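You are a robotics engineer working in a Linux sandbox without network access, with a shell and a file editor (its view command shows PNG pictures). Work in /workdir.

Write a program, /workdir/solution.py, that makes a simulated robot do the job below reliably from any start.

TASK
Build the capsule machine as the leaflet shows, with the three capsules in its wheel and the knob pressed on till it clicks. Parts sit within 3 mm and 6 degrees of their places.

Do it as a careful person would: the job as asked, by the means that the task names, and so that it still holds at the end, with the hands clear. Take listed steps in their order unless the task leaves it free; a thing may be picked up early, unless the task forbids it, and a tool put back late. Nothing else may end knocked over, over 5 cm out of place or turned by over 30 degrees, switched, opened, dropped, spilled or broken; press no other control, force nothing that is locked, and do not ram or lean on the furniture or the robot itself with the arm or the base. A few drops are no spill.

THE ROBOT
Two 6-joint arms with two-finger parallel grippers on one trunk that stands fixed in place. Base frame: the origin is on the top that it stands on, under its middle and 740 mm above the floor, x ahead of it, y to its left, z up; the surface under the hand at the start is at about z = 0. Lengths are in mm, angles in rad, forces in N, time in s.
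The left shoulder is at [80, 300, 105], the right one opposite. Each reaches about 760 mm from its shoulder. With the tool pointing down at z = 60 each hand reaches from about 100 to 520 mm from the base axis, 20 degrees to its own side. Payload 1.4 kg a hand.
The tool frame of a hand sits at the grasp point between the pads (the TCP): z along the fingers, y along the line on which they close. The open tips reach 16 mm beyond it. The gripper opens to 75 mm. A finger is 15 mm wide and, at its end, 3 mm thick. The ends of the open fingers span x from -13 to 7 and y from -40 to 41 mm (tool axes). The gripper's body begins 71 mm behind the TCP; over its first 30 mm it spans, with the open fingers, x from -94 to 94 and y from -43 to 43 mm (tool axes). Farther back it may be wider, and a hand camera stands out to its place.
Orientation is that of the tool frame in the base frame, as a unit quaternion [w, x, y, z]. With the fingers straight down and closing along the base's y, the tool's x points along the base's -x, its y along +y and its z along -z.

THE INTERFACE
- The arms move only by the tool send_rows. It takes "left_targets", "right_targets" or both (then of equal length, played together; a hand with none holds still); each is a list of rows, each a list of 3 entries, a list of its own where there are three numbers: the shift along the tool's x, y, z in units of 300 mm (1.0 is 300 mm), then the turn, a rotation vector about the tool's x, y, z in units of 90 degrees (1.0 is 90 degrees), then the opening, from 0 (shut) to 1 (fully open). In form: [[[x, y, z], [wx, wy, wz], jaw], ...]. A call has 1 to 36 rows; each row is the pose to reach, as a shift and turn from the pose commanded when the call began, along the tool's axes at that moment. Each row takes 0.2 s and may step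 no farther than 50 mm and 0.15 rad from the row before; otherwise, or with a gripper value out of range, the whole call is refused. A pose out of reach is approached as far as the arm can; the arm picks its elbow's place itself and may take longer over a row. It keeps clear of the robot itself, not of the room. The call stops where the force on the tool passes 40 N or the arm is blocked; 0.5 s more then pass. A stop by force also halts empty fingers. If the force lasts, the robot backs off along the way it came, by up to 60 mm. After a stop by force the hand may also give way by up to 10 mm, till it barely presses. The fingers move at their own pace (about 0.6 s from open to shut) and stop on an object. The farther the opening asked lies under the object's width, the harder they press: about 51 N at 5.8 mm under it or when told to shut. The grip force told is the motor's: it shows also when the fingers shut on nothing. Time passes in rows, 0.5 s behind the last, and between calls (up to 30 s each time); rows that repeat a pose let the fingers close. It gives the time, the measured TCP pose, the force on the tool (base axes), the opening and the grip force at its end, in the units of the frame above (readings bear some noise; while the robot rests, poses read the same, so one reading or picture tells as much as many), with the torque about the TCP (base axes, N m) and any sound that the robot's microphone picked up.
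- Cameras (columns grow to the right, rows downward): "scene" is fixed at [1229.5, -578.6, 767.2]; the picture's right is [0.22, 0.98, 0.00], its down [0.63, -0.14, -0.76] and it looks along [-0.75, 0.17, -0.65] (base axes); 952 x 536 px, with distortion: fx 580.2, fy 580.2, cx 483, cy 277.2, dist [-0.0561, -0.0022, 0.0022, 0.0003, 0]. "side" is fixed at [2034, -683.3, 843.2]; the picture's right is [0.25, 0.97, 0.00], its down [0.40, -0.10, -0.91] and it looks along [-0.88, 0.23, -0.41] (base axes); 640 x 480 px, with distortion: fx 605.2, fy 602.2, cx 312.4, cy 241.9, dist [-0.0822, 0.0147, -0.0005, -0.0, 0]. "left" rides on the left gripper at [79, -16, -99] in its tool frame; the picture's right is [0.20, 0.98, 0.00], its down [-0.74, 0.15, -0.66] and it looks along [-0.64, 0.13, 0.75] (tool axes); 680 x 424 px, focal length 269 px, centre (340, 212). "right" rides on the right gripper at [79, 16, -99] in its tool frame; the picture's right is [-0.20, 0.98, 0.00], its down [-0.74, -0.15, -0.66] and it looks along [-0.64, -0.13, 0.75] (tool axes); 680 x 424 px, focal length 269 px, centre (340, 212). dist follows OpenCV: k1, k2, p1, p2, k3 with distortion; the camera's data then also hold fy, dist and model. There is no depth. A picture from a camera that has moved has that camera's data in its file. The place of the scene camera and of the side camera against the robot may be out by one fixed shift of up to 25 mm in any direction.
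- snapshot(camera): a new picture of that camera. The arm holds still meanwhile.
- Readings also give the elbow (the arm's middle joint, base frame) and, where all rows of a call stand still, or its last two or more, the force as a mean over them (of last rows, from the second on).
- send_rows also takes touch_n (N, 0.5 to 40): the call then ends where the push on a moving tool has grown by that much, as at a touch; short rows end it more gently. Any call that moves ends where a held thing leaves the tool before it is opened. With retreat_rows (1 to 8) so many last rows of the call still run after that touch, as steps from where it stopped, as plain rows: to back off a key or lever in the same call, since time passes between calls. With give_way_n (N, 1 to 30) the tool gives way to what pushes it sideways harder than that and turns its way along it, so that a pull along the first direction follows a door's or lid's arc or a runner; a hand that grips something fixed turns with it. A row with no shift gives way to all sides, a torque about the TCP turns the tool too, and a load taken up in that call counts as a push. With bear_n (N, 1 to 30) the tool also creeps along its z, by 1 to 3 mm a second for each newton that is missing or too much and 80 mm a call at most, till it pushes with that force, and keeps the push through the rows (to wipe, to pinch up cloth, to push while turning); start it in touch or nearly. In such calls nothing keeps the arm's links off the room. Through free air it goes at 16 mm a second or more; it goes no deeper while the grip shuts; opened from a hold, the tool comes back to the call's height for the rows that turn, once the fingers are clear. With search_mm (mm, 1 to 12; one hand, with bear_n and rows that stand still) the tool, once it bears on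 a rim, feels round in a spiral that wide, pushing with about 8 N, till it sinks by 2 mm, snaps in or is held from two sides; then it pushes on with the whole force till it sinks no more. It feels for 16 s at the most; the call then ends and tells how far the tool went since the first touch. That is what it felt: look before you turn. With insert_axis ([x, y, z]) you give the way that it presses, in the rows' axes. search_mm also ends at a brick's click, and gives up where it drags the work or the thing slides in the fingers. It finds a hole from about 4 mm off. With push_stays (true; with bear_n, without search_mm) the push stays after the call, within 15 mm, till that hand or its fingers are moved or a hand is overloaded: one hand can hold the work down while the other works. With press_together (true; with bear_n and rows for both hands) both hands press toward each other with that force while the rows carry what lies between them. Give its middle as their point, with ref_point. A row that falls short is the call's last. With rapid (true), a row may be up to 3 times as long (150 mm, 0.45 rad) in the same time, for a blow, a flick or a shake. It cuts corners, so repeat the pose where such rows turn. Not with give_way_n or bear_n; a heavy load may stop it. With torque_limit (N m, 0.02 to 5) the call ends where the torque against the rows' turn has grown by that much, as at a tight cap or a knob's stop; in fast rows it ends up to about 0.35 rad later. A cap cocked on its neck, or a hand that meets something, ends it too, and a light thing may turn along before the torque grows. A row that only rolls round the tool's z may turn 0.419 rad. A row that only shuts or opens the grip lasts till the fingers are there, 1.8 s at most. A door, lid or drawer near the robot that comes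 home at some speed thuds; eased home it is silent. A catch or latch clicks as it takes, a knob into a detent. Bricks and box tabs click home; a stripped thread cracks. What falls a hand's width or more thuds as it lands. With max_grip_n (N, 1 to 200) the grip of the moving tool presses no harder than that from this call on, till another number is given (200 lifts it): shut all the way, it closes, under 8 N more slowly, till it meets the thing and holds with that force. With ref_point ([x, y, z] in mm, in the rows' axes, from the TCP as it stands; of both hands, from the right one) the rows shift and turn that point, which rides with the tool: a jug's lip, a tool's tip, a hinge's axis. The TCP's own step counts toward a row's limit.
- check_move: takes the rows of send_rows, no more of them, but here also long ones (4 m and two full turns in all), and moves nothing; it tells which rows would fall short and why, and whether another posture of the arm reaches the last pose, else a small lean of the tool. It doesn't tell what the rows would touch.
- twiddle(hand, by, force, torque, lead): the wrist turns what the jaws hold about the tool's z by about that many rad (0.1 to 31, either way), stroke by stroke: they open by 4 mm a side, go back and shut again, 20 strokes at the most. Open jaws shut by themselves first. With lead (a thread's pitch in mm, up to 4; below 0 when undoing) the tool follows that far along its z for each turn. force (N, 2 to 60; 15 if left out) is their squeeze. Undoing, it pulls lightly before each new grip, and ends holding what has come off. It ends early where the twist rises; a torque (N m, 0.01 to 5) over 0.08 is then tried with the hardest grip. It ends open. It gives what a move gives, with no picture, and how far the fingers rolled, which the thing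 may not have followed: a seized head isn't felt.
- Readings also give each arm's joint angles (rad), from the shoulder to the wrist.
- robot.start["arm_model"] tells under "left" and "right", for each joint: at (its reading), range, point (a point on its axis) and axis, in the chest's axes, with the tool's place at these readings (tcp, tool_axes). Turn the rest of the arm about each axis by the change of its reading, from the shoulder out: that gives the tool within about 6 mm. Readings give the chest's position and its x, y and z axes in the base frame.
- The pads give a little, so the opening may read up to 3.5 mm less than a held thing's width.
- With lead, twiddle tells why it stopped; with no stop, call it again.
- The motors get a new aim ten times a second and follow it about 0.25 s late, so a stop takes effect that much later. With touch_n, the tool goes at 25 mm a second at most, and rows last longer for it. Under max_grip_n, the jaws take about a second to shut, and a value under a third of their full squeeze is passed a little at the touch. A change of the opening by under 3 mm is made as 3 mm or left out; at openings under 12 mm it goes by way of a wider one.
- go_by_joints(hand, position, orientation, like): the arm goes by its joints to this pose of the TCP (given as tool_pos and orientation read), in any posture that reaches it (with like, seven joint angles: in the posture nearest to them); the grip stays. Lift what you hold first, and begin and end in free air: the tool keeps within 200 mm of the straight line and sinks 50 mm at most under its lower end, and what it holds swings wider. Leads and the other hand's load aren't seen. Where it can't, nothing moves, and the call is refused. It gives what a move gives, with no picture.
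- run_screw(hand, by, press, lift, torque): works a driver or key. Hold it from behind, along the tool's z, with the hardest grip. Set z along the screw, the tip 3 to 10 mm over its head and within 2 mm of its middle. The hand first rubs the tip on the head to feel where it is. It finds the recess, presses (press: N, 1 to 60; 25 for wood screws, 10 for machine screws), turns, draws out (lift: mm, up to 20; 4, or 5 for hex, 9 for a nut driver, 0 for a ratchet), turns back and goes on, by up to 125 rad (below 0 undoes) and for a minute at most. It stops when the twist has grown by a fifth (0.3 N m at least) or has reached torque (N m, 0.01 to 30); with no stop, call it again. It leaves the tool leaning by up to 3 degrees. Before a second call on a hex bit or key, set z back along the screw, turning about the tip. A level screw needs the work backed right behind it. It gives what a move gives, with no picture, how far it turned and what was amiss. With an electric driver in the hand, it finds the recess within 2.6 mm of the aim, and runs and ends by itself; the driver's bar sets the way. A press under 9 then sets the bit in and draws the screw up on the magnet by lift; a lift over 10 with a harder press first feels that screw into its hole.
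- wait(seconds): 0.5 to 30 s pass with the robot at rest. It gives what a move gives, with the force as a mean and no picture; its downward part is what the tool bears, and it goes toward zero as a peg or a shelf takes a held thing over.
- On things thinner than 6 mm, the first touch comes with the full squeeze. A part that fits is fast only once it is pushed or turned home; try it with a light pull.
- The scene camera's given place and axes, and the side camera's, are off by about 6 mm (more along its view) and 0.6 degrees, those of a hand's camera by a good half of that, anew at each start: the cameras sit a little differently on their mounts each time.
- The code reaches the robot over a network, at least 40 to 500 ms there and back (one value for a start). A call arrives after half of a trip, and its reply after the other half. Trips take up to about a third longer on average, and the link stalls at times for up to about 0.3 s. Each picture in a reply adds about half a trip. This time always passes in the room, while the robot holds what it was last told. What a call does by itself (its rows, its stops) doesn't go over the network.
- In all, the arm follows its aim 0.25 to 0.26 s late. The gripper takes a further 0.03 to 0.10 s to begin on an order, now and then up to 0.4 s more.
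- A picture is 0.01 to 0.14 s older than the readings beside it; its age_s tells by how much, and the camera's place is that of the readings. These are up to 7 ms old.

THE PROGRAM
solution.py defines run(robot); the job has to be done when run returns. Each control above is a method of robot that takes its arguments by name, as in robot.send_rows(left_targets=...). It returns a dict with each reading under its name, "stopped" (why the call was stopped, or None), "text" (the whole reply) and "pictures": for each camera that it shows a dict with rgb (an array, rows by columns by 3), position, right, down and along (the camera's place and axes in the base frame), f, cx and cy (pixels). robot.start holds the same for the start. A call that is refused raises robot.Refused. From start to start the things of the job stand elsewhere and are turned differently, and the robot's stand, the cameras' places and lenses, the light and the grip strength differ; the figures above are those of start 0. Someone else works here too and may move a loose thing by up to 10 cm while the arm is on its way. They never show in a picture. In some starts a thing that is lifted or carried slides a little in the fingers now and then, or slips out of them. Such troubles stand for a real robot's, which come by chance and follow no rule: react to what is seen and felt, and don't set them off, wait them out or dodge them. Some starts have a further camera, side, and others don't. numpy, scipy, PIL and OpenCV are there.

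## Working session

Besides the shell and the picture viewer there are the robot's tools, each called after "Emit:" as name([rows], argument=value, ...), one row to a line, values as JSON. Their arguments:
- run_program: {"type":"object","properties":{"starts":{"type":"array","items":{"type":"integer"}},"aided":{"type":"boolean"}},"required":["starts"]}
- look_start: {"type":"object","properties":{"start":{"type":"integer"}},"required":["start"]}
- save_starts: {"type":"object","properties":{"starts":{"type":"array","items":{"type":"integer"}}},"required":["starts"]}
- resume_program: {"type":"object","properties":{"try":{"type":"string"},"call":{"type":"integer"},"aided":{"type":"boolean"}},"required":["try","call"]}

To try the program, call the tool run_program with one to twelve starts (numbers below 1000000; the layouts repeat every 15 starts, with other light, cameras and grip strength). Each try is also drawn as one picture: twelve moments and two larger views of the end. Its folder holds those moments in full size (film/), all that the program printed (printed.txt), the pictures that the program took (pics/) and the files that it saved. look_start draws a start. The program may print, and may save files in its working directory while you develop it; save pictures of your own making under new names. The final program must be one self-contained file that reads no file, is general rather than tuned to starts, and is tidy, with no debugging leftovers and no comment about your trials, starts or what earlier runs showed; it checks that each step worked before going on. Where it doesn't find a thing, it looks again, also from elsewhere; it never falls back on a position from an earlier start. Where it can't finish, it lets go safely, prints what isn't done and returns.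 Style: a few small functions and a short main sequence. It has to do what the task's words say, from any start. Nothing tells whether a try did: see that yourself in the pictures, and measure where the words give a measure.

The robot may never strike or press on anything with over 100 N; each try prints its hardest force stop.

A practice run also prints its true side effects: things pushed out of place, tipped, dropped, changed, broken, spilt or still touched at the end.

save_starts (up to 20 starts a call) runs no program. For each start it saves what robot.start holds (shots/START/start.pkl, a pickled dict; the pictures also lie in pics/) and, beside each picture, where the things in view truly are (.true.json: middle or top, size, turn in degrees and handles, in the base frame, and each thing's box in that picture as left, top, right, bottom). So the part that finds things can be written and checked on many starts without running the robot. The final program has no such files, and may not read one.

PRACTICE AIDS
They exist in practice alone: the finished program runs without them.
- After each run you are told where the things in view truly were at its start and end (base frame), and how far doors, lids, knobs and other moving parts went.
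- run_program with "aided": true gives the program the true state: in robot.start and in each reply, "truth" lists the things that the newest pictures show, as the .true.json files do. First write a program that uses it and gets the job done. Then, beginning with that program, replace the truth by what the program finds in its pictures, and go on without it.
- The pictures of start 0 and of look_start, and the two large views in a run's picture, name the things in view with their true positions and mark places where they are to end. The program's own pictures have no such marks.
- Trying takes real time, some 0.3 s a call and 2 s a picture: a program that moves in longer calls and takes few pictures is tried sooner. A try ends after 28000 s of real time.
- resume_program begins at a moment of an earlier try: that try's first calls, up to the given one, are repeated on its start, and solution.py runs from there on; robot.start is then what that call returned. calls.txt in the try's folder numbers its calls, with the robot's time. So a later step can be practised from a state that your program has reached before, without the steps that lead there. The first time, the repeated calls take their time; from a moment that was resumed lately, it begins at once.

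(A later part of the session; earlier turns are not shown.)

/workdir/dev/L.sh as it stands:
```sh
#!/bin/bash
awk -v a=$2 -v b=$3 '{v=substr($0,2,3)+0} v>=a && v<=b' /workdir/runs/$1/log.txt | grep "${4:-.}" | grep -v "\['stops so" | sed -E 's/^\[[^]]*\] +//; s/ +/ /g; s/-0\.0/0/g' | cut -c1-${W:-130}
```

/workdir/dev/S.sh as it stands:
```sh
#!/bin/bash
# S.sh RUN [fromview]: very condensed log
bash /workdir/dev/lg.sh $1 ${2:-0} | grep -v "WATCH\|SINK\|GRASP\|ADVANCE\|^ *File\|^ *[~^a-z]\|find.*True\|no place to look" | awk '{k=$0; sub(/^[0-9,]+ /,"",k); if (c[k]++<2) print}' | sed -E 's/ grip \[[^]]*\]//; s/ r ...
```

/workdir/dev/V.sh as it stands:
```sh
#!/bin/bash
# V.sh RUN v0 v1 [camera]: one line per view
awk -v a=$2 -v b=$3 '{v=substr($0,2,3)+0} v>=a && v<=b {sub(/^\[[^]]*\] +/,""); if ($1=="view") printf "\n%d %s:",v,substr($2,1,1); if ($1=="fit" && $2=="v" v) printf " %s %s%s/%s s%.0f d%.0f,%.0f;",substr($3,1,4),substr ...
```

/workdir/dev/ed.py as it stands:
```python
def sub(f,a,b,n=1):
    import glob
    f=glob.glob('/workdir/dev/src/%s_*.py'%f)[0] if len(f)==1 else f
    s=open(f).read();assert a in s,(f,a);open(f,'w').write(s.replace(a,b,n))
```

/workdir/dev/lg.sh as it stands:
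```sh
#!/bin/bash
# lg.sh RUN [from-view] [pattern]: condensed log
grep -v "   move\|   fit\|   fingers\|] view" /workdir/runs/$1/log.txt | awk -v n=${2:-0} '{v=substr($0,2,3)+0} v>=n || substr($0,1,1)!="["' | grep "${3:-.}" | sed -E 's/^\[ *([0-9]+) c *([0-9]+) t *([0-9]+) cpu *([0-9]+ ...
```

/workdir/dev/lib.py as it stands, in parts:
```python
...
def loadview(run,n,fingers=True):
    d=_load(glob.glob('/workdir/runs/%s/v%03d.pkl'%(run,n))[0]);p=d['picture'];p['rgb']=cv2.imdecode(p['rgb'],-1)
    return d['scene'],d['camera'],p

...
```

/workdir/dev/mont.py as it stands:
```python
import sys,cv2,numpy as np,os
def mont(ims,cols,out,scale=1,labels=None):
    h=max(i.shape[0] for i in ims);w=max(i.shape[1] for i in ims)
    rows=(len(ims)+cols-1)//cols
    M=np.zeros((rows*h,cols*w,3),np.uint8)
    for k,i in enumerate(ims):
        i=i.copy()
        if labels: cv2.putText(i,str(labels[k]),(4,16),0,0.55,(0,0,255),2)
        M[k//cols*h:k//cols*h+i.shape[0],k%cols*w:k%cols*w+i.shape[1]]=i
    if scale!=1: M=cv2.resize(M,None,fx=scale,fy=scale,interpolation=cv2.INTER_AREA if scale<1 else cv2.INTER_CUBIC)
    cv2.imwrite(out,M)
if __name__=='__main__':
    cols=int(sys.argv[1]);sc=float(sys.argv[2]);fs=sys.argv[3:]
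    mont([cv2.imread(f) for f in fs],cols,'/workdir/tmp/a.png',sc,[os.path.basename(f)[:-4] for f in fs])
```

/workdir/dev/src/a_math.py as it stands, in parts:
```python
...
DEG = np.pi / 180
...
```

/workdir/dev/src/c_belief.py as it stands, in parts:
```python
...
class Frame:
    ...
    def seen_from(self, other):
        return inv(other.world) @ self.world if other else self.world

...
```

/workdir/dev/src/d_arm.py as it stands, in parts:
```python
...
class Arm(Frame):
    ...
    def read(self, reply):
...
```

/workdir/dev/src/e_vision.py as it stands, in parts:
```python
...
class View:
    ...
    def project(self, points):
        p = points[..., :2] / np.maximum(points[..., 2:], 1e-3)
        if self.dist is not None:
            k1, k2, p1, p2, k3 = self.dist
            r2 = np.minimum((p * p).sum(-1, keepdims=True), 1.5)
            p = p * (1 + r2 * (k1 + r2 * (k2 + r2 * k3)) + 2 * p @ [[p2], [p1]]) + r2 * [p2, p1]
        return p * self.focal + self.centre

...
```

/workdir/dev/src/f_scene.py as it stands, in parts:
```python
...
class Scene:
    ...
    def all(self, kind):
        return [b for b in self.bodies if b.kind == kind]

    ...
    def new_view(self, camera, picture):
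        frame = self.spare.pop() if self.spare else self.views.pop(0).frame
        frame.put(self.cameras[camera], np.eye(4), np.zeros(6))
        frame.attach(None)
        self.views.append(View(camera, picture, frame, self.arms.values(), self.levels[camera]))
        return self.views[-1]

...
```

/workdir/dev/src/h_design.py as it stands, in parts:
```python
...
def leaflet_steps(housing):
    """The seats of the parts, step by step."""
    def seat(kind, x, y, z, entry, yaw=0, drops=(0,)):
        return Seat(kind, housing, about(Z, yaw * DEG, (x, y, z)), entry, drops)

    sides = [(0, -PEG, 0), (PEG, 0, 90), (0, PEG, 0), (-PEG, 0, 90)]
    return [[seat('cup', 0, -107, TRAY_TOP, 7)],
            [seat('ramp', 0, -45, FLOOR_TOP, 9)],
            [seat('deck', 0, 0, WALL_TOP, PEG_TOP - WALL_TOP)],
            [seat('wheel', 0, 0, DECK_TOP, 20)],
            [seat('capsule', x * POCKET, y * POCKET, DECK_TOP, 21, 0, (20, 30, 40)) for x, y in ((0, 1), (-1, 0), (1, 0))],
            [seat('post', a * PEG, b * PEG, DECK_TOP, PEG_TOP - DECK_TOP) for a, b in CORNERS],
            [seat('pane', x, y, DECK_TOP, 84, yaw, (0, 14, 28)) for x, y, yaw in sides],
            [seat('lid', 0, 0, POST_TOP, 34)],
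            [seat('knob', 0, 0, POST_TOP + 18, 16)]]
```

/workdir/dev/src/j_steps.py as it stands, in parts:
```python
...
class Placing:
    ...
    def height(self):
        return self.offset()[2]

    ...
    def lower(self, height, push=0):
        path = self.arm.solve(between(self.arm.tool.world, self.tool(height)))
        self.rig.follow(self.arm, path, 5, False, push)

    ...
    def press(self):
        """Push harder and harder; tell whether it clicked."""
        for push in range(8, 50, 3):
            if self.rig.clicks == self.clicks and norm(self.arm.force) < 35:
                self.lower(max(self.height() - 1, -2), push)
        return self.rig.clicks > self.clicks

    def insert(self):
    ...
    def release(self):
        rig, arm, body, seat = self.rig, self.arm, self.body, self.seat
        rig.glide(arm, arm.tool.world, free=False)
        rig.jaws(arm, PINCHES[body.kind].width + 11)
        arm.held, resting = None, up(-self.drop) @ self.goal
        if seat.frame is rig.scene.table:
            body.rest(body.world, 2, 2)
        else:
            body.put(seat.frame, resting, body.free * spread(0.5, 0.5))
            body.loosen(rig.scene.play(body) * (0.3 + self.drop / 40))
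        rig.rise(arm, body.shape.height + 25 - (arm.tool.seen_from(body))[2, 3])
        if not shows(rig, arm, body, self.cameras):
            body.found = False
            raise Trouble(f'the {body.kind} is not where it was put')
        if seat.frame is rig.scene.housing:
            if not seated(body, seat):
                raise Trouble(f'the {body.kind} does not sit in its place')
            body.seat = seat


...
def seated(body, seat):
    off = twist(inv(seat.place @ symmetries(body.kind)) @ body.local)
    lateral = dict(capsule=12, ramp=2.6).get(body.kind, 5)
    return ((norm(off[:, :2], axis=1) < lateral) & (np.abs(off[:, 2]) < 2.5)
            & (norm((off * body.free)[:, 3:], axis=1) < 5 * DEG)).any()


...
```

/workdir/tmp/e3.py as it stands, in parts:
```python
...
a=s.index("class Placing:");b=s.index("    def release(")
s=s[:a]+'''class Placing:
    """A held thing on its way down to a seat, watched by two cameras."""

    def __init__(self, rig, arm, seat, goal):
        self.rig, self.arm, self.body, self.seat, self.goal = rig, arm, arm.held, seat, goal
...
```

Emit:
run_program(starts=[30,31,34,37,42,43,44], aided=true)

```text
start 30: the program ran to its end; ended at 782 s after 379 calls; force stops 0; side effects: none; picture: runs/025_start30/film.png
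truly, at the start (base frame, mm): machine housing middle [387.0, -268.0, 54.0], turned 128.0 degrees; capsule ramp middle [225.0, 69.0, 20.0], turned 54.0 degrees; catch cup middle [462.0, -70.0, 14.0], turned 179.0 degrees; deck plate middle [480.0, -472.0, 14.0], turned 147.0 degrees; dosing wheel middle [656.0, -582.0, 59.0], turned -69.0 degrees; prize capsule middle [792.0, -395.0, 15.0], turned -92.0 degrees; prize capsule middle [710.0, -485.0, 15.0], turned -36.0 degrees; prize capsule middle [793.0, -553.0, 15.0], turned 169.0 degrees; grooved post middle [133.0, -150.0, 47.0], turned 100.0 degrees; window pane middle [337.0, -57.0, 52.0], turned 134.0 degrees; grooved post middle [141.0, 37.0, 47.0], turned 122.0 degrees; window pane middle [301.0, -92.0, 52.0], turned 134.0 degrees; grooved post middle [62.0, -103.0, 47.0], turned 127.0 degrees; window pane middle [266.0, -127.0, 52.0], turned 134.0 degrees; grooved post middle [216.0, -16.0, 47.0], turned 140.0 degrees; window pane middle [230.0, -161.0, 52.0], turned 134.0 degrees
truly, at the end (base frame, mm): machine housing middle [387.0, -268.0, 54.0], turned 128.0 degrees; capsule ramp middle [399.0, -259.0, 30.0], turned 129.0 degrees; catch cup middle [448.0, -220.0, 20.0], turned 129.0 degrees; deck plate middle [696.0, -448.0, 14.0], turned 105.0 degrees; dosing wheel middle [697.0, -586.0, 59.0], turned -66.0 degrees; prize capsule middle [792.0, -395.0, 15.0], turned -92.0 degrees; prize capsule middle [744.0, -530.0, 15.0], turned -53.0 degrees; prize capsule middle [793.0, -553.0, 15.0], turned 169.0 degrees; grooved post middle [133.0, -150.0, 47.0], turned 100.0 degrees; window pane middle [337.0, -57.0, 52.0], turned 134.0 degrees; grooved post middle [141.0, 37.0, 47.0], turned 122.0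 degrees; window pane middle [301.0, -92.0, 52.0], turned 134.0 degrees; grooved post middle [62.0, -103.0, 47.0], turned 127.0 degrees; window pane middle [266.0, -127.0, 52.0], turned 134.0 degrees; grooved post middle [216.0, -16.0, 47.0], turned 140.0 degrees; window pane middle [230.0, -161.0, 52.0], turned 134.0 degrees

start 31: the program ran to its end; ended at 2702 s after 2020 calls; force stops 0; side effects: caps knob is still touched; picture: runs/025_start31/film.png
truly, at the start (base frame, mm): machine housing middle [354.0, -309.0, 54.0], turned -48.0 degrees; capsule ramp middle [519.0, -171.0, 20.0], turned 91.0 degrees; catch cup middle [354.0, -2.0, 14.0], turned -57.0 degrees; deck plate middle [491.0, -435.0, 14.0], turned 137.0 degrees; dosing wheel middle [617.0, -591.0, 59.0], turned 167.0 degrees; prize capsule middle [705.0, -500.0, 15.0], turned -63.0 degrees; prize capsule middle [775.0, -555.0, 15.0], turned -97.0 degrees; prize capsule middle [759.0, -465.0, 15.0], turned 114.0 degrees; grooved post middle [239.0, 66.0, 47.0], turned 145.0 degrees; window pane middle [259.0, -117.0, 52.0], turned 144.0 degrees; grooved post middle [134.0, 56.0, 47.0], turned 135.0 degrees; window pane middle [229.0, -157.0, 52.0], turned 144.0 degrees; grooved post middle [66.0, -135.0, 47.0], turned 117.0 degrees; window pane middle [199.0, -197.0, 52.0], turned 144.0 degrees; grooved post middle [-7.0, -126.0, 47.0], turned 132.0 degrees; window pane middle [169.0, -238.0, 52.0], turned 144.0 degrees
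truly, at the end (base frame, mm): machine housing middle [356.0, -311.0, 54.0], turned -48.0 degrees; capsule ramp middle [345.0, -321.0, 30.0], turned -48.0 degrees; catch cup middle [298.0, -361.0, 20.0], turned -48.0 degrees; deck plate middle [378.0, -292.0, 86.0], turned -48.0 degrees; dosing wheel middle [378.0, -292.0, 139.0], turned -127.0 degrees; prize capsule middle [357.0, -266.0, 95.0], turned -97.0 degrees; prize capsule middle [403.0, -269.0, 95.0], turned -28.0 degrees; prize capsule middle [399.0, -319.0, 95.0], turned 150.0 degrees; grooved post middle [474.0, -297.0, 127.0], turned 132.0 degrees; window pane middle [328.0, -336.0, 122.0], turned 132.0 degrees; grooved post middle [282.0, -285.0, 127.0], turned 42.0 degrees; window pane middle [429.0, -246.0, 122.0], turned 132.0 degrees; grooved post middle [383.0, -195.0, 127.0], turned 132.0 degrees; window pane middle [423.0, -342.0, 122.0], turned -138.0 degrees; grooved post middle [372.0, -387.0, 127.0], turned 42.0 degrees; window pane middle [332.0, -241.0, 122.0], turned -138.0 degrees

start 34: the program ran to its end; ended at 691 s after 377 calls; force stops 0; side effects: none; picture: runs/025_start34/film.png
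truly, at the start (base frame, mm): machine housing middle [405.0, -261.0, 54.0], turned 136.0 degrees; capsule ramp middle [377.0, -68.0, 20.0], turned -118.0 degrees; catch cup middle [522.0, -142.0, 14.0], turned -155.0 degrees; deck plate middle [488.0, -458.0, 14.0], turned -138.0 degrees; dosing wheel middle [593.0, -649.0, 59.0], turned -160.0 degrees; prize capsule middle [569.0, -191.0, 15.0], turned -135.0 degrees; prize capsule middle [664.0, -486.0, 15.0], turned -143.0 degrees; prize capsule middle [725.0, -429.0, 15.0], turned -152.0 degrees; grooved post middle [278.0, -46.0, 47.0], turned 95.0 degrees; window pane middle [264.0, -127.0, 52.0], turned 143.0 degrees; grooved post middle [96.0, 19.0, 47.0], turned 166.0 degrees; window pane middle [234.0, -166.0, 52.0], turned 143.0 degrees; grooved post middle [157.0, 0.0, 47.0], turned 152.0 degrees; window pane middle [204.0, -206.0, 52.0], turned 143.0 degrees; grooved post middle [110.0, -68.0, 47.0], turned 153.0 degrees; window pane middle [173.0, -246.0, 52.0], turned 143.0 degrees
truly, at the end (base frame, mm): machine housing middle [405.0, -261.0, 54.0], turned 136.0 degrees; capsule ramp middle [415.0, -251.0, 30.0], turned 136.0 degrees; catch cup middle [459.0, -207.0, 20.0], turned 136.0 degrees; deck plate middle [519.0, -447.0, 18.0], turned -150.0 degrees; dosing wheel middle [593.0, -649.0, 59.0], turned -160.0 degrees; prize capsule middle [569.0, -191.0, 15.0], turned -135.0 degrees; prize capsule middle [664.0, -486.0, 15.0], turned -143.0 degrees; prize capsule middle [725.0, -429.0, 15.0], turned -152.0 degrees; grooved post middle [278.0, -46.0, 47.0], turned 95.0 degrees; window pane middle [264.0, -127.0, 52.0], turned 143.0 degrees; grooved post middle [96.0, 19.0, 47.0], turned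 166.0 degrees; window pane middle [234.0, -166.0, 52.0], turned 143.0 degrees; grooved post middle [157.0, 0.0, 47.0], turned 152.0 degrees; window pane middle [204.0, -206.0, 52.0], turned 143.0 degrees; grooved post middle [110.0, -68.0, 47.0], turned 153.0 degrees; window pane middle [173.0, -246.0, 52.0], turned 143.0 degrees

start 37: the program ran to its end; ended at 1075 s after 742 calls; force stops 1, the hardest at 44 N; side effects: caps post is still touched; picture: runs/025_start37/film.png
truly, at the start (base frame, mm): machine housing middle [383.0, -247.0, 54.0], turned 141.0 degrees; capsule ramp middle [446.0, -63.0, 20.0], turned -118.0 degrees; catch cup middle [524.0, -126.0, 14.0], turned -110.0 degrees; deck plate middle [472.0, -432.0, 14.0], turned 134.0 degrees; dosing wheel middle [623.0, -526.0, 59.0], turned -54.0 degrees; prize capsule middle [688.0, -625.0, 15.0], turned -54.0 degrees; prize capsule middle [717.0, -428.0, 15.0], turned 116.0 degrees; prize capsule middle [772.0, -519.0, 15.0], turned 11.0 degrees; grooved post middle [233.0, 51.0, 47.0], turned 147.0 degrees; window pane middle [249.0, -101.0, 52.0], turned 139.0 degrees; grooved post middle [167.0, -3.0, 47.0], turned 108.0 degrees; window pane middle [216.0, -139.0, 52.0], turned 139.0 degrees; grooved post middle [74.0, -128.0, 47.0], turned 139.0 degrees; window pane middle [184.0, -176.0, 52.0], turned 139.0 degrees; grooved post middle [18.0, -174.0, 47.0], turned 176.0 degrees; window pane middle [151.0, -214.0, 52.0], turned 139.0 degrees
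truly, at the end (base frame, mm): machine housing middle [381.0, -247.0, 54.0], turned 141.0 degrees; capsule ramp middle [390.0, -236.0, 30.0], turned 141.0 degrees; catch cup middle [429.0, -187.0, 20.0], turned 141.0 degrees; deck plate middle [361.0, -270.0, 86.0], turned 141.0 degrees; dosing wheel middle [361.0, -271.0, 139.0], turned -38.0 degrees; prize capsule middle [388.0, -290.0, 95.0], turned -7.0 degrees; prize capsule middle [336.0, -249.0, 95.0], turned 104.0 degrees; prize capsule middle [340.0, -298.0, 95.0], turned 54.0 degrees; grooved post middle [230.0, 108.0, 11.0], turned 66.0 degrees; window pane middle [249.0, -101.0, 52.0], turned 139.0 degrees; grooved post middle [393.0, -255.0, 122.0], turned -160.0 degrees; window pane middle [216.0, -139.0, 52.0], turned 139.0 degrees; grooved post middle [74.0, -128.0, 47.0], turned 139.0 degrees; window pane middle [184.0, -176.0, 52.0], turned 139.0 degrees; grooved post middle [18.0, -174.0, 47.0], turned 176.0 degrees; window pane middle [151.0, -214.0, 52.0], turned 139.0 degrees

start 42: the program ran to its end; ended at 1561 s after 738 calls; force stops 0; side effects: none; picture: runs/025_start42/film.png
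truly, at the start (base frame, mm): machine housing middle [323.0, -308.0, 54.0], turned 129.0 degrees; capsule ramp middle [220.0, 100.0, 20.0], turned -164.0 degrees; catch cup middle [398.0, -154.0, 14.0], turned 37.0 degrees; deck plate middle [417.0, -496.0, 14.0], turned 130.0 degrees; dosing wheel middle [546.0, -610.0, 59.0], turned 43.0 degrees; prize capsule middle [656.0, -478.0, 15.0], turned -143.0 degrees; prize capsule middle [713.0, -536.0, 15.0], turned -133.0 degrees; prize capsule middle [684.0, -616.0, 15.0], turned -137.0 degrees; grooved post middle [293.0, -37.0, 47.0], turned 150.0 degrees; window pane middle [260.0, -95.0, 52.0], turned 135.0 degrees; grooved post middle [152.0, -33.0, 47.0], turned 151.0 degrees; window pane middle [225.0, -130.0, 52.0], turned 135.0 degrees; grooved post middle [55.0, -127.0, 47.0], turned 106.0 degrees; window pane middle [189.0, -165.0, 52.0], turned 135.0 degrees; grooved post middle [2.0, -102.0, 47.0], turned 104.0 degrees; window pane middle [153.0, -200.0, 52.0], turned 135.0 degrees
truly, at the end (base frame, mm): machine housing middle [323.0, -308.0, 54.0], turned 129.0 degrees; capsule ramp middle [334.0, -299.0, 30.0], turned 129.0 degrees; catch cup middle [383.0, -259.0, 20.0], turned 129.0 degrees; deck plate middle [298.0, -327.0, 86.0], turned 129.0 degrees; dosing wheel middle [586.0, -797.0, 32.0], turned 74.0 degrees; prize capsule middle [659.0, -479.0, 15.0], turned -142.0 degrees; prize capsule middle [320.0, -353.0, 95.0], turned -69.0 degrees; prize capsule middle [630.0, -467.0, 14.0], turned 66.0 degrees; grooved post middle [293.0, -37.0, 47.0], turned 150.0 degrees; window pane middle [260.0, -95.0, 52.0], turned 135.0 degrees; grooved post middle [152.0, -33.0, 47.0], turned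 151.0 degrees; window pane middle [225.0, -130.0, 52.0], turned 135.0 degrees; grooved post middle [55.0, -127.0, 47.0], turned 106.0 degrees; window pane middle [189.0, -165.0, 52.0], turned 135.0 degrees; grooved post middle [2.0, -102.0, 47.0], turned 104.0 degrees; window pane middle [153.0, -200.0, 52.0], turned 135.0 degrees
solution.py:1916: RuntimeWarning: invalid value encountered in arccos
  p=old(sc,bodies,seats);log('PLAN',_name(sc,p.body),p.arm.hand,'merit %.0f'%p.merit,'tilt %.0f'%(np.arccos(-p.grip[2,2])/DEG),'grip',p.grip[:3,3].round(),'to',getattr(p.seat.frame,'kind','table'),_v(twist(p.goal)));return p

start 43: the program ran to its end; ended at 1547 s after 846 calls; force stops 0; side effects: none; picture: runs/025_start43/film.png
truly, at the start (base frame, mm): machine housing middle [419.0, -234.0, 54.0], turned 125.0 degrees; capsule ramp middle [202.0, -410.0, 20.0], turned -134.0 degrees; catch cup middle [315.0, 8.0, 14.0], turned 139.0 degrees; deck plate middle [485.0, -446.0, 14.0], turned 133.0 degrees; dosing wheel middle [564.0, -587.0, 59.0], turned 47.0 degrees; prize capsule middle [779.0, -565.0, 15.0], turned 96.0 degrees; prize capsule middle [673.0, -470.0, 15.0], turned 158.0 degrees; prize capsule middle [811.0, -473.0, 15.0], turned 124.0 degrees; grooved post middle [166.0, -4.0, 47.0], turned 126.0 degrees; window pane middle [257.0, -81.0, 52.0], turned 137.0 degrees; grooved post middle [230.0, 60.0, 47.0], turned 104.0 degrees; window pane middle [223.0, -118.0, 52.0], turned 137.0 degrees; grooved post middle [59.0, -81.0, 47.0], turned 143.0 degrees; window pane middle [188.0, -154.0, 52.0], turned 137.0 degrees; grooved post middle [87.0, 21.0, 47.0], turned 165.0 degrees; window pane middle [154.0, -190.0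, 52.0], turned 137.0 degrees
truly, at the end (base frame, mm): machine housing middle [419.0, -234.0, 54.0], turned 125.0 degrees; capsule ramp middle [431.0, -226.0, 30.0], turned 125.0 degrees; catch cup middle [481.0, -190.0, 20.0], turned 125.0 degrees; deck plate middle [395.0, -251.0, 86.0], turned 125.0 degrees; dosing wheel middle [395.0, -252.0, 139.0], turned 125.0 degrees; prize capsule middle [411.0, -281.0, 95.0], turned -178.0 degrees; prize capsule middle [375.0, -224.0, 95.0], turned 118.0 degrees; prize capsule middle [369.0, -279.0, 94.0], turned 92.0 degrees; grooved post middle [166.0, -4.0, 47.0], turned 126.0 degrees; window pane middle [257.0, -81.0, 52.0], turned 137.0 degrees; grooved post middle [230.0, 60.0, 47.0], turned 104.0 degrees; window pane middle [223.0, -118.0, 52.0], turned 137.0 degrees; grooved post middle [59.0, -81.0, 47.0], turned 143.0 degrees; window pane middle [188.0, -154.0, 52.0], turned 137.0 degrees; grooved post middle [87.0, 21.0, 47.0], turned 165.0 degrees; window pane middle [154.0, -190.0, 52.0], turned 137.0 degrees

start 44: the program ran to its end; ended at 2132 s after 1645 calls; force stops 0; side effects: caps knob is still touched; picture: runs/025_start44/film.png
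truly, at the start (base frame, mm): machine housing middle [375.0, -269.0, 54.0], turned 146.0 degrees; capsule ramp middle [446.0, -74.0, 20.0], turned 106.0 degrees; catch cup middle [317.0, 84.0, 14.0], turned 144.0 degrees; deck plate middle [489.0, -456.0, 14.0], turned 136.0 degrees; dosing wheel middle [644.0, -656.0, 59.0], turned 168.0 degrees; prize capsule middle [522.0, -604.0, 15.0], turned 159.0 degrees; prize capsule middle [594.0, -536.0, 15.0], turned -166.0 degrees; prize capsule middle [729.0, -578.0, 15.0], turned -93.0 degrees; grooved post middle [203.0, 12.0, 47.0], turned 140.0 degrees; window pane middle [290.0, -81.0, 52.0], turned 127.0 degrees; grooved post middle [162.0, -7.0, 47.0], turned 142.0 degrees; window pane middle [250.0, -111.0, 52.0], turned 127.0 degrees; grooved post middle [60.0, -170.0, 47.0], turned 130.0 degrees; window pane middle [210.0, -141.0, 52.0], turned 127.0 degrees; grooved post middle [65.0, -103.0, 47.0], turned 157.0 degrees; window pane middle [170.0, -171.0, 52.0], turned 127.0 degrees
truly, at the end (base frame, mm): machine housing middle [377.0, -269.0, 54.0], turned 147.0 degrees; capsule ramp middle [385.0, -257.0, 30.0], turned 147.0 degrees; catch cup middle [419.0, -205.0, 20.0], turned 147.0 degrees; deck plate middle [360.0, -295.0, 86.0], turned 147.0 degrees; dosing wheel middle [361.0, -295.0, 139.0], turned -119.0 degrees; prize capsule middle [342.0, -323.0, 95.0], turned -119.0 degrees; prize capsule middle [329.0, -281.0, 96.0], turned 166.0 degrees; prize capsule middle [390.0, -311.0, 95.0], turned -99.0 degrees; grooved post middle [454.0, -275.0, 127.0], turned 57.0 degrees; window pane middle [398.0, -237.0, 122.0], turned 147.0 degrees; grooved post middle [341.0, -200.0, 127.0], turned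 56.0 degrees; window pane middle [323.0, -351.0, 122.0], turned 147.0 degrees; grooved post middle [380.0, -388.0, 127.0], turned 57.0 degrees; window pane middle [418.0, -331.0, 122.0], turned 57.0 degrees; grooved post middle [266.0, -314.0, 127.0], turned -33.0 degrees; window pane middle [304.0, -256.0, 122.0], turned 57.0 degrees
```

```bash
cd /workdir; cat > dev/T.sh <<'E'
#!/bin/bash
# T.sh RUN [from] [n]: only the unusual
bash /workdir/dev/S.sh $1 ${2:-0} | grep -v "REL \|PLAN [a-z0-9]* R m[345][0-9].* H \|RAKEPLAN.* m[0-9]\|R arm was stopped\|Traceback\|END" | sed -E 's/stopped in row/row/; s/\(right hand\)//; s/; the commanded.*//; s/^<run_path>.//' | head -${3:-14}
E
for r in 30 34 37 42 43 31 44; do echo == $r; C=90 bash dev/T.sh 025_start$r 0 13; done
```

```text
== 30
9,26 find capsule0 False 
9,26 find capsule0 False 
10,31 find capsule1 False 
10,31 find capsule2 False 
13,43 ! cup has moved
34,120 ! ramp has moved
36,132 ! ramp has moved
83,319 ! deck is not where it was
86,331 ! deck is not where it was
Trouble: the deck is not where it was
== 34
10,25 PLAN cup left m35 tilt 48 to table 220 61 0 0 0 -150
41,156 ! cup does not sit in its place
55,205 PLAN ramp R m24 tilt 0 to table 381 -61 0 0 0 -150
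83,315 said ['heard: thud', 'row 10 : the held thing left the tool;
86,329 ! deck is not where it was
89,341 ! deck is not where it was
Trouble: the deck is not where it was
== 37
9,24 find capsule1 False 
9,24 find capsule2 False 
9,24 find post3 False 
10,29 find post3 False 
14,40 PLAN cup R m36 tilt 16 to table 256 61 0 0 0 60
37,134 PLAN ramp R m24 tilt 16 to table 381 -61 0 0 0 -150
104,378 PLAN wheel R m42 tilt 90 to table 614 -500 0 0 0 0
173,619 ! post is not where it was
198,715 said ['row 1 : the force on the tool passed its limit at 44
199,724 ! R arm is held up
200,730 ! R arm is held up
Trouble: the R arm is held up
== 42
1,2 find leaflet False 
28,90 said ['row 7 : the held thing left the tool
30,98 find ramp False 
85,287 PLAN wheel R m43 tilt 88 to table 525 -448 0 0 0 90
99,341 PLAN wheel R m43 tilt 88 to table 525 -448 0 0 0 90
113,389 PLAN wheel R m44 tilt 88 to table 437 -431 0 0 0 90
146,499 ! capsule does not sit in its place
148,506 RAKEPLAN capsule2 r 259 None
154,525 RAKEPLAN capsule2 r 260 None
154,526 said ['heard: thud', 'row 16 : the held thing left the tool
156,534 find wheel False 
157,538 find wheel False 
176,595 TROUBLE not found: wheel
== 43
9,25 find capsule0 False 
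9,25 find capsule0 False 
11,33 find capsule1 False 
11,33 find capsule1 False 
22,65 TROUBLE not found: capsule, capsule
36,110 find capsule2 False 
36,110 find capsule2 False 
44,135 TROUBLE not found: capsule
69,212 PLAN ramp R m24 tilt 8 to table 309 9.1 0 0 0 -150
70,219 said ['the R forearm leant on something, up to 5 N']
71,222 said ['the R forearm leant on something, up to 8 N']
72,225 said ['the R forearm leant on something, up to 15 N']
72,226 said ['the R forearm leant on something, up to 5 N']
== 31
1,2 find H False 
15,52 said ['row 6 : the held thing left the tool
32,112 PLAN ramp R m40 tilt 16 to table 381 -61 0 0 0 30
98,361 PLAN wheel R m42 tilt 87 to table 615 -571 0 0 0 90
239,856 ! pane has moved
266,956 ! pane is not where it was
268,964 find pane0 False 
298,1066 PLAN pane0 left m40 tilt 40 to rack 0 -75 10 0 0 0
299,1071 ! pane is not where it was
301,1079 find pane0 False 
303,1088 ! pane has moved
319,1149 PLAN pane3 left m40 tilt 48 to rack 0 -75 10 0 0 0
319,1155 said ['left hand out of reach, approached as far as the arm can: row 18 (row 18: 
== 44
1,2 find deck False 
1,2 find wheel False 
1,2 find leaflet False 
1,2 find deck False 
1,2 find wheel False 
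1,2 find leaflet False 
64,210 ! ramp does not go in
65,216 PLAN ramp R m25 tilt 17 to table 184 131 0 0 0 150
124,418 PLAN wheel R m39 tilt 80 to table 720 -464 0 0 0 0
166,561 ! capsule is not where it was
319,1128 said ['heard: thud', 'row 10 : the held thing left the too
361,1282 said ['heard: snap']
361,1282 PRESS knob -3.1 2.4 -2.3 0.4 0.5 0.2 
```

```bash
cd /workdir; C=110 bash dev/S.sh 025_start44 315 | head -20; W=120 bash dev/L.sh 025_start44 361 363 "move\|said\|fit.*knob\|TROU" | tail -9; tail -5 runs/025_start44/log.txt | cut -c1-160; echo; C=100 bash dev/T.sh 025_start31 320 30 | grep -v "out of reach"
```

```text
319,1128 said ['heard: thud', 'stopped in row 10 (right hand): the held thing left the tool; the commanded pos
319,1129 ! R arm was stopped: stopped in row 10 (right hand): the held thing left the tool; the commanded pose
321,1135 PLAN lid R m48 tilt 40 to H 0 0 164 0 0 180
333,1179 REL lid 0 0.4 0.5 0 0 -0.1 
334,1180 PLAN knob R m46 tilt 32 to H 0 0 182 0 0 -120
361,1282 said ['heard: snap']
361,1282 PRESS knob -3.1 2.4 -2.3 0.4 0.5 0.2 
362,1287 ! knob does not sit in its place
362,1287 REL knob -1.2 2.1 3.6 -0.3 -0.1 0 
363,1293 PLAN knob R m46 tilt 32 to H 0 0 182 0 0 -120
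374,1348 PRESS knob -8.2 4.3 -9.2 1.0 2.0 0 
384,1394 PRESS knob -8.3 4.1 -8.6 1.0 2.3 0.1 
400,1470 said ['stopped in row 3 (right hand): the arm was blocked; the commanded pose is now the measured one
400,1471 ! R arm was stopped: stopped in row 3 (right hand): the arm was blocked; the commanded pose is now th
400,1471 PRESS knob 0.2 1.2 2.4 -0.1 0 0.3 
401,1476 PLAN knob R m50 tilt 37 to H 0 0 182 0 0 -120
411,1523 said ['stopped in row 3 (right hand): the arm was blocked; the commanded pose is now the measured one
411,1524 ! R arm was stopped: stopped in row 3 (right hand): the arm was blocked; the commanded pose is now th
411,1524 PRESS knob -2.5 0.5 2.6 -0.3 0.2 0.2 
412,1529 PLAN knob R m50 tilt 40 to H 0 0 182 0 0 -120
move r 0 to [ 355. -287. 198.] miss [2.2 0.2 6.1] [ 0.1 -0.8 -0.2 -0.8 0.1 -0.1] F [-1. 1. 3.] open 38.4
move r 24 to [ 358. -286. 228.] miss [0.9 0.3 1.1] [ 0.1 -0.2 0.1 -0.4 0.1 0. ] F [-2. -1. -2.] open 49.2
fit v362 knob True q0.71 n137 s2.7 | -2.6 2.2 3.7 -0.3 -0.1 0.0
TROUBLE the knob does not sit in its place
move r 30 to [ 358. -287. 259.] miss [ 0.8 -0.2 2. ] [-0.1 -0. -0.3 -0.1 -0.1 0. ] F [-2. 1. -2.] open 49.2
move l 30 to [ 251. -150. 319.] miss [2.6 0.8 7.6] [ 0.4 -0.2 -0.5 -0.3 0.1 -0.4] F [-3. 3. -3.] open 75.0
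move r 293 to [ 254. -483. 452.] miss [-0.8 1.1 0.1] [-0.3 -0.2 0.1 0.1 -0.5 0. ] F [ 0. 2. -2.] open 49.2
move l 520 to [336. 363. 362.] miss [ 3. -1.5 -2.8] [-0.2 0.1 0.7 -0.6 0.4 -0.2] F [ 1. 1. -2.] open 75.0
move r 308 to [ 356. -286. 237.] miss [ 0.6 -0.8 -1. ] [-0.3 0.1 0.1 -0.1 -0.2 -0.1] F [-0. -0. 1.] open 62.3
  File "solution.py", line 1418, in play
    raise Trouble(f'the {arm.hand} arm was stopped: {reply["stopped"]}')
<run_path>.Trouble: the right arm was stopped: stopped in row 3 (right hand): the arm was blocked; the commanded pose is now the measured one

[434 c1645 t2132 cpu181] END rss 298

320,1158 ! left arm is held up
320,1163 ! left arm is held up
321,1164 PLAN pane3 left m40 tilt 40 to rack 0 -75 10 0 0 0
370,1332 ! pane does not go in
371,1335 PLAN pane3 left m41 tilt 41 to rack 0 -75 10 0 0 0
383,1379 ! R arm is held up
400,1450 ! lid is not where it was
415,1505 TROUBLE no clear way for the R arm
454,1640 said ['heard: snap']
454,1640 PRESS knob -0.5 -2.7 3.5 -0.4 0.1 0 
455,1645 ! knob does not sit in its place
469,1709 PRESS knob -0.6 -8.7 -8.2 -2.0 0.1 0.1 
475,1742 PRESS knob -0.2 -8.3 -8.1 -1.9 0 0.2 
485,1787 PRESS knob -2.1 -10 -8.6 -2.5 0.2 0.4 
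493,1824 said ['row 3 : the arm was blocked
493,1825 PRESS knob 0.8 -2.7 4.7 0.2 0.1 0 
500,1862 said ['row 4 : the arm was blocked
500,1863 PRESS knob -4.8 0.7 7.3 1.7 -1.2 2.8 
509,1912 said ['row 3 : the arm was blocked
509,1913 PRESS knob -1.9 -2.0 4.8 0.4 -0.5 1.1 
516,1955 PRESS knob -1.9 -2.5 5.0 0.4 -0.5 1.0 
531,2019 said ['row 4 : the arm was blocked
531,2020 PRESS knob -2.8 -1.2 4.2 0.4 -0.3 1.4 
```

```bash
cd /workdir; grep -n "knob=\|lid=" -A1 dev/src/b_shapes.py | cut -c1-170; W=120 bash dev/L.sh 025_start44 337 361 "WATCH\|SINK" | tail -12;W=120 bash dev/L.sh 025_start44 361 361 "move\|said" | head -7 | sed -E 's/\] \[[^]]*\] F/] F/';  W=120 bash dev/L.sh 025_start31 452 455 "move\|said\|WATCH\|SINK\|REL" | tail -12 | sed -E 's/\] \[[^]]*\] F/] F/'; python dev/show.py 025_start44 3 0.6 361o 362o 025_start31 454o
```

```text
156:    lid=Shape(('yellow', box(-79, 79, -79, 79, 0, 7), lathe([(8.9, -1), (8.9, 7.01)]), *plate_holes(lathe, 7)),
157-              ('yellow', lathe([(15.8, 7), (15.8, 17)]), lathe([(8.9, 6), (8.9, 17.01)]))),
158:    knob=Shape(('red', lathe([(19.2, 0), (19.2, 18.6), (16.5, 21.6)]))),
159-    capsule=Shape(('white', lathe([(16 * np.sin(a), 15 - 16 * np.cos(a)) for a in np.linspace(0.35, 3, 12)]))),
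WATCH knob 2.5 -1.7 18.4 -0.7 -0.9 0.1 | m16 
WATCH knob 2.6 -0.5 24.1 -0.6 -1.2 0.5 | m16 
WATCH knob 0.4 0.7 24.5 -0.1 -0.3 0.4 | m16 
SINK knob 0.5 0.1 16.3 -0.3 -0.8 -0.1 | m16 
WATCH knob 1.4 -0.7 18.3 -0.5 -1.0 -0.1 | m16 
WATCH knob -1.4 0.2 23.0 -0.4 -0.6 -0.1 | m16 
SINK knob 0.2 0.2 16.2 -0.3 -1.1 -0.1 | m16 
WATCH knob 1.1 -0.5 18.4 -0.5 -1.1 -0.1 | m16 
WATCH knob 1.5 1.9 21.6 0.2 -0.5 0.2 | m16 
WATCH knob 1.0 -0.3 23.2 0.1 0.2 0.1 | m16 
SINK knob -1.5 1.5 2.1 -0.1 -0.7 0.2 | m16 
WATCH knob -0.5 1.3 4.0 -0.3 -0.9 0.2 | m16 
move r 2 to [ 359. -288. 203.] miss [-1.4 1.1 1. ] F [-2. 0. 7.] open 38.4
move r 2 to [ 359. -288. 203.] miss [-1.9 0.8 0.4] F [-0. 0. 13.] open 38.4
move r 2 to [ 359. -288. 203.] miss [-2.1 0.7 -2.5] F [-1. -1. 14.] open 38.4
said ['heard: snap']
move r 2 to [ 359. -288. 199.] miss [-3.6 0.7 -0.9] F [ 1. 2. 18.] open 38.4
move r 0 to [ 355. -287. 198.] miss [2.2 0.2 6.1] F [-1. 1. 3.] open 38.4
move r 24 to [ 358. -286. 228.] miss [0.9 0.3 1.1] F [-2. -1. -2.] open 49.2
WATCH knob -0.7 -1.2 5.0 1.1 0.3 0.0 | m16 
move r 2 to [ 371. -284. 207.] miss [-1. 0.7 1.6] F [-3. 1. 7.] open 38.7
move r 2 to [ 371. -284. 207.] miss [-1.7 0.7 0. ] F [-2. 0. 10.] open 38.7
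said ['heard: snap']
move r 2 to [ 371. -284. 206.] miss [-2.5 0.6 0.1] F [-1. 2. 17.] open 38.7
move r 0 to [ 368. -283. 206.] miss [ 1.7 -0.2 1.8] F [-3. 1. 4.] open 38.7
move r 20 to [ 370. -284. 228.] miss [ 0.9 0.1 -0.5] F [-2. -0. -2.] open 49.7
RELEASE knob -0.5 -0.9 3.9 0.2 -0.1 0.0 | m16 
move r 30 to [ 370. -283. 257.] miss [1.2 0.2 0.1] F [-3. 0. -2.] open 49.7
move l 30 to [ 308. -163. 284.] miss [ 2.8 0.9 -3.1] F [-1. 2. -2.] open 14.1
move r 301 to [ 248. -482. 448.] miss [ 0.2 -0.9 1.3] F [ 1. 1. -0.] open 49.7
move l 532 to [330. 362. 365.] miss [-0.3 2.3 -0.5] F [-0. -1. -3.] open 14.1
```

View /workdir/tmp/a.png

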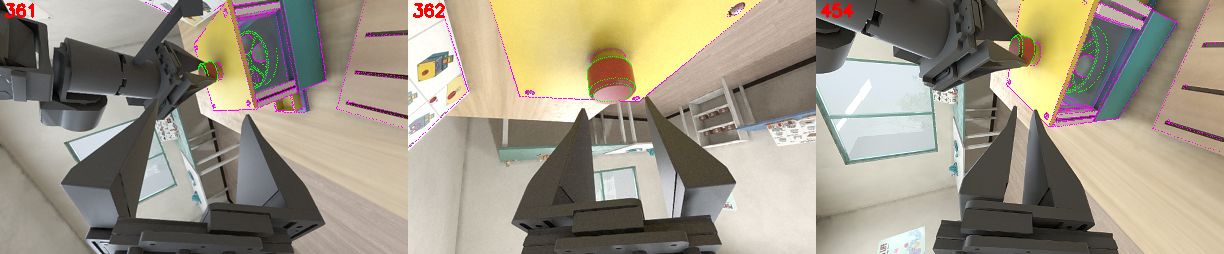

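```bash
cd /workdir; python - <<'E'
exec(open('/workdir/dev/lib.py').read())
ims=[]
for run,n in (('025_start31',454),('025_start31',469),('025_start44',361),('025_start44',374),('025_start44',362)):
    sc,cam,p=loadview(run,n);v=sc.new_view(cam,p);k=sc.all('knob')[0];c=v.project(k.seen_from(v.frame)[:3,3]).astype(int);r=45 if cam=='left' else 70
    im=np.pad(p['rgb'],((99,99),(99,99),(0,0)))[c[1]+99-r:c[1]+99+r,c[0]+99-r:c[0]+99+r,::-1];ims.append(cv2.resize(im,(250,250),interpolation=cv2.INTER_CUBIC))
    e=v.frame.seen_from(k)[:3,3];print(cam,norm(e).round(),(np.arcsin(e[2]/norm(e))/DEG).round())
cv2.imwrite('tmp/a.png',(255*(np.hstack(ims)/255.)**.75).astype(np.uint8))
E
```

```text
left 259.0 31.0
left 285.0 27.0
left 323.0 27.0
left 291.0 25.0
right 149.0 34.0
```

View /workdir/tmp/a.png

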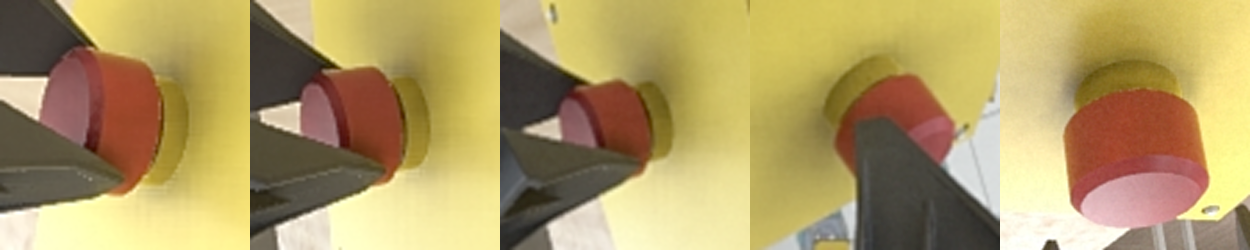

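```bash
cd /workdir; python - <<'E'
exec(open('dev/ed.py').read())
sub('h','POST_TOP + 18, 16','POST_TOP + 20, 15')
sub('j','''        """Push harder and harder; tell whether it clicked."""
        for push in range(8, 50, 3):
            if self.rig.clicks == self.clicks and norm(self.arm.force) < 35:
                self.lower(max(self.height() - 1, -2), push)
        return self.rig.clicks > self.clicks
''','''        """Push harder and harder, once more after the click; tell whether it came."""
        for push in range(8, 50, 3):
            clicked = self.rig.clicks > self.clicks
            self.lower(max(self.height() - 1, -3), push)
            if clicked or norm(self.arm.force) > 35:
                break
        return self.rig.clicks > self.clicks
''')
sub('j','''            if not seated(body, seat):''','''            if body.kind != 'knob' and not seated(body, seat):''')
E
bash dev/lg.sh 025_start30 50 "PLAN\|TROU\|GRASP\|find\|WATCH\|SINK" | grep -A12 "PLAN deck" | cut -c1-100| head -14; W=150 bash dev/V.sh 025_start30 81 86
```

```text
82,314 PLAN deck right merit 53 tilt 16 grip [ 1. 1. 25.] to housing 0 0 72.0 0 0 0
83,319 TROUBLE the deck is not where it was
85,326 find deck True 705.6 -450.4 0 0 0 105.3
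85,326 PLAN deck right merit 41 tilt 48 grip [ 1. 4. 23.] to housing 0 0 72.0 0 0 0
86,331 TROUBLE the deck is not where it was
88,338 find deck True 705.5 -450.5 0 0 0 105.3
88,338 PLAN deck right merit 41 tilt 48 grip [ 1. 4. 23.] to housing 0 0 72.0 0 0 0
89,343 TROUBLE the deck is not where it was
91,350 find deck True 705.4 -450.5 0 0 0 105.2
91,350 PLAN deck right merit 40 tilt 48 grip [ 1. 4. 23.] to housing 0 0 72.0 0 0 0
92,355 TROUBLE the deck is not where it was
94,362 find deck True 705.4 -450.5 0 0 0 105.2
94,362 PLAN deck right merit 40 tilt 48 grip [ 1. 4. 23.] to housing 0 0 72.0 0 0 0
95,367 TROUBLE the deck is not where it was
81 r: lid T.67/60 s3 d29,9; hous T.71/169 s3 d3,0; ramp T.72/264 s1 d1,1;
82 s: hous T.64/268 s2 d20,2; lid F.08/279 s2 d0,0; deck F.04/307 s1 d0,0; whee T.75/367 s3 d30,2; deck F.04/307 s1 d0,0; whee T.76/366 s1 d0,0; lid F
83 r: lid F.17/290 s2 d0,0; whee F.03/92 s0 d0,0;
84 s: hous T.68/302 s1 d0,0; lid F.08/279 s2 d0,0; whee T.75/366 s1 d0,0; whee T.75/366 s1 d0,0; lid F.08/279 s2 d0,0; knob T.72/91 s0 d0,0; caps T.89
85 s: hous T.68/302 s1 d0,0; lid F.08/279 s2 d0,0; whee T.76/366 s1 d0,0;
86 r: whee F.29/263 s2 d0,0;
```

```bash
cd /workdir; bash dev/S.sh 025_start30 11 | head -14; W=110 bash dev/V.sh 025_start30 30 82 s | head -4; grep "fit v.* \(lid\|deck\|wheel\) True" runs/025_start30/log.txt | sed -E 's/^\[[^]]*\] +//' | awk '{if ($14>2.5||$14<-2.5||$9*$9+$10*$10>49) printf "%s %s(%.0f,%.0f) ",$2,$3,sqrt($9*$9+$10*$10),$14}'; echo; sed -n 1,20p dev/film.py | head -5; ls runs/025_start30/film | head -3;  python dev/show.py 025_start30 3 0.62 35:130,60,660,400 82:130,60,660,400 86o
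```

```text
11,32 PLAN cup R m35 tilt 8 to H 0 -107 6.0 0 0 0
13,43 ! cup has moved
14,49 PLAN cup R m42 tilt 8 to H 0 -107 6.0 0 0 0
32,112 REL cup -0.2 -0.1 0.5 0.9 0.1 -0.1 TRUE 0.3 -0.6 0 yaw 1.0
33,113 PLAN ramp R m31 tilt 24 to H 0 -45 10 0 0 0
34,120 ! ramp has moved
35,127 PLAN ramp R m31 tilt 24 to H 0 -45 10 0 0 0
36,132 ! ramp has moved
37,138 PLAN ramp R m30 tilt 24 to H 0 -45 10 0 0 0
41,162 PLAN ramp R m30 tilt 24 to H 0 -45 10 0 0 0
81,313 REL ramp -0.3 -0.7 1.1 -0.2 0.2 -0.5 TRUE -0.3 0 0 yaw 1.0
82,314 PLAN deck R m53 tilt 16 to H 0 0 72 0 0 0
83,319 ! deck is not where it was
85,326 PLAN deck R m41 tilt 48 to H 0 0 72 0 0 0
33 s: hous F.56/226 s3 d0,0; lid F.05/288 s1 d0,0; deck F.04/309 s1 d0,0; whee F.13/361 s1 d0,0; deck F.04/309
35 s: hous T.70/317 s3 d25,2; lid F.05/287 s1 d0,0; deck F.04/308 s1 d0,0; whee F.15/359 s2 d0,0; deck F.04/30
37 s: hous T.71/323 s1 d0,0; lid F.05/286 s1 d0,0; deck F.04/307 s1 d0,0; whee F.12/363 s2 d0,0; deck F.04/307
39 s: hous T.71/323 s1 d0,0; lid F.05/287 s1 d0,0; deck F.04/307 s1 d0,0; whee F.12/365 s2 d0,0; deck F.04/307
v3 wheel(50,2) v10 wheel(9,0) v23 wheel(11,1) v38 lid(10,-0) v40 lid(7,0) v42 lid(10,-0) v50 wheel(14,1) v51 lid(9,1) v81 lid(29,-9) v82 wheel(30,2) 
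import cv2,glob,sys,numpy as np
fs=sorted(glob.glob('/workdir/runs/%s/film/*'%sys.argv[1]));c=[int(k) for k in os_.split(',')] if (os_:=sys.argv[2]) else 0
x,y,w,h=[int(k) for k in (sys.argv[3] if len(sys.argv)>3 else '100,20,400,360').split(',')]
ims=[]
for k in c:
00_0s.png
01_37s.png
02_91s.png
```

View /workdir/tmp/a.png

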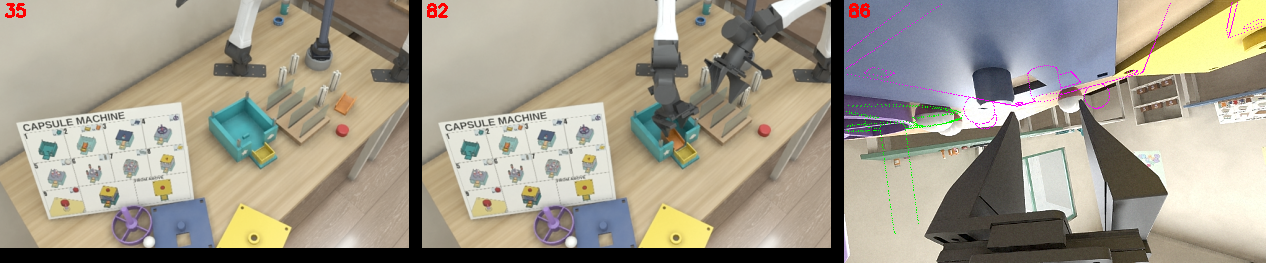

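```bash
cd /workdir; W=130 bash dev/V.sh 025_start30 1 14; bash dev/lg.sh 025_start30 0 "find.*True" | head -4; python dev/show.py 025_start30 4 0.5 1:130,160,600,376 2:130,160,600,376 10:130,160,600,376 14:130,160,600,376
```

```text
1 s:
2 s: hous T.75/336 s1 d1,0; lid T.79/286 s1 d1,0;
3 r: deck F.05/221 s1 d0,0; whee T.67/358 s2 d62,7; hous T.81/225 s4 d33,3;
4 r: hous T.75/206 s2 d17,1; deck F.03/200 s0 d0,0; lid F.22/95 s4 d0,0; whee N.00/0 s0 d0,0;
5 r:
6 l:
7 l: hous T.79/259 s2 d26,4; lid F.16/140 s3 d0,0; deck F.16/85 s3 d0,0; whee F.33/76 s0 d0,0;
8 l: lid F.24/182 s3 d0,0; whee F.47/204 s0 d0,0; hous T.80/284 s1 d2,0; deck F.04/118 s2 d0,0;
9 s: hous T.75/337 s4 d34,3; lid F.05/288 s1 d0,0; deck F.04/309 s1 d0,0; whee F.11/367 s2 d0,0; post T.64/183 s3 d28,2; post T.68
10 r: lid F.09/320 s4 d0,0; deck F.06/262 s2 d0,0; hous T.68/225 s3 d29,2; whee T.73/253 s3 d10,1;
11 s: hous T.68/194 s3 d33,2; lid F.05/288 s1 d0,0; deck F.04/306 s1 d0,0; whee F.12/365 s2 d0,0; deck F.05/306 s1 d0,0; whee F.11
12 r: knob T.81/115 s3 d11,1; ramp T.78/108 s3 d6,2;
13 r: knob T.81/104 s2 d11,0; ramp T.82/72 s4 d10,1; cup T.77/236 s2 d10,1;
14 s: hous T.76/338 s1 d0,0; lid F.05/287 s1 d0,0; deck F.04/309 s1 d0,0; whee F.14/360 s2 d0,0; deck F.04/309 s1 d0,0; whee F.14/
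1,2 find housing True 371.8 -286.0 0 0 0 128.4
1,2 find deck True 489.5 -471.7 0 0 0 147.6
1,2 find wheel True 665.4 -581.0 0 0 0 21.3
1,2 find lid True 632.8 -313.7 0 0 0 44.0
```

View /workdir/tmp/a.png

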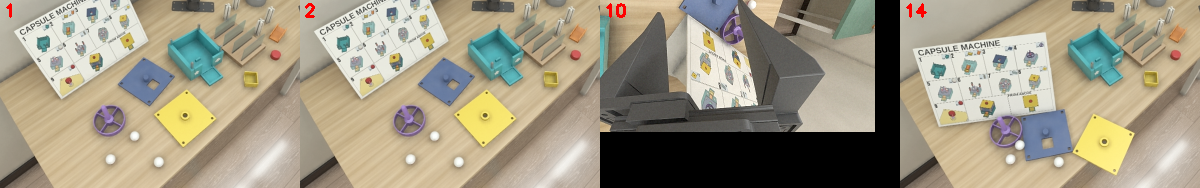

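```bash
cd /workdir; bash dev/lg.sh 025_start30 0 "find leaf" | head -2; W=150 bash dev/L.sh 025_start30 1 2 "move\|said"; python dev/show.py 025_start30 1 0.8 2o
```

```text
1,2 find leaflet True 442.7 -633.4 0 0 0 135.3
move r 32 to [ 85. -554. 164.] miss [ 0.4 -0.2 1.1] [ 0.1 0. -0.3 0.1 -0. 0.2] F [-0. 2. -2.] open 75.2
move l 21 to [397. 294. 128.] miss [-0.4 0. 0. ] [-0. 0.1 -0.2 0.3 0. -0. ] F [-4. 0. -2.] open 75.2
move l 250 to [338. 356. 363.] miss [-2.3 -0.1 -4.1] [ 0.1 -0.4 0.9 0.2 -0. 0.1] F [1. 0. 3.] open 75.2
move r 464 to [ 528. -444. 250.] miss [-0.2 -6.2 14.7] [-0.3 -1.2 -0.6 -1.2 1.3 -0.6] F [-4. 1. 2.] open 75.2
```

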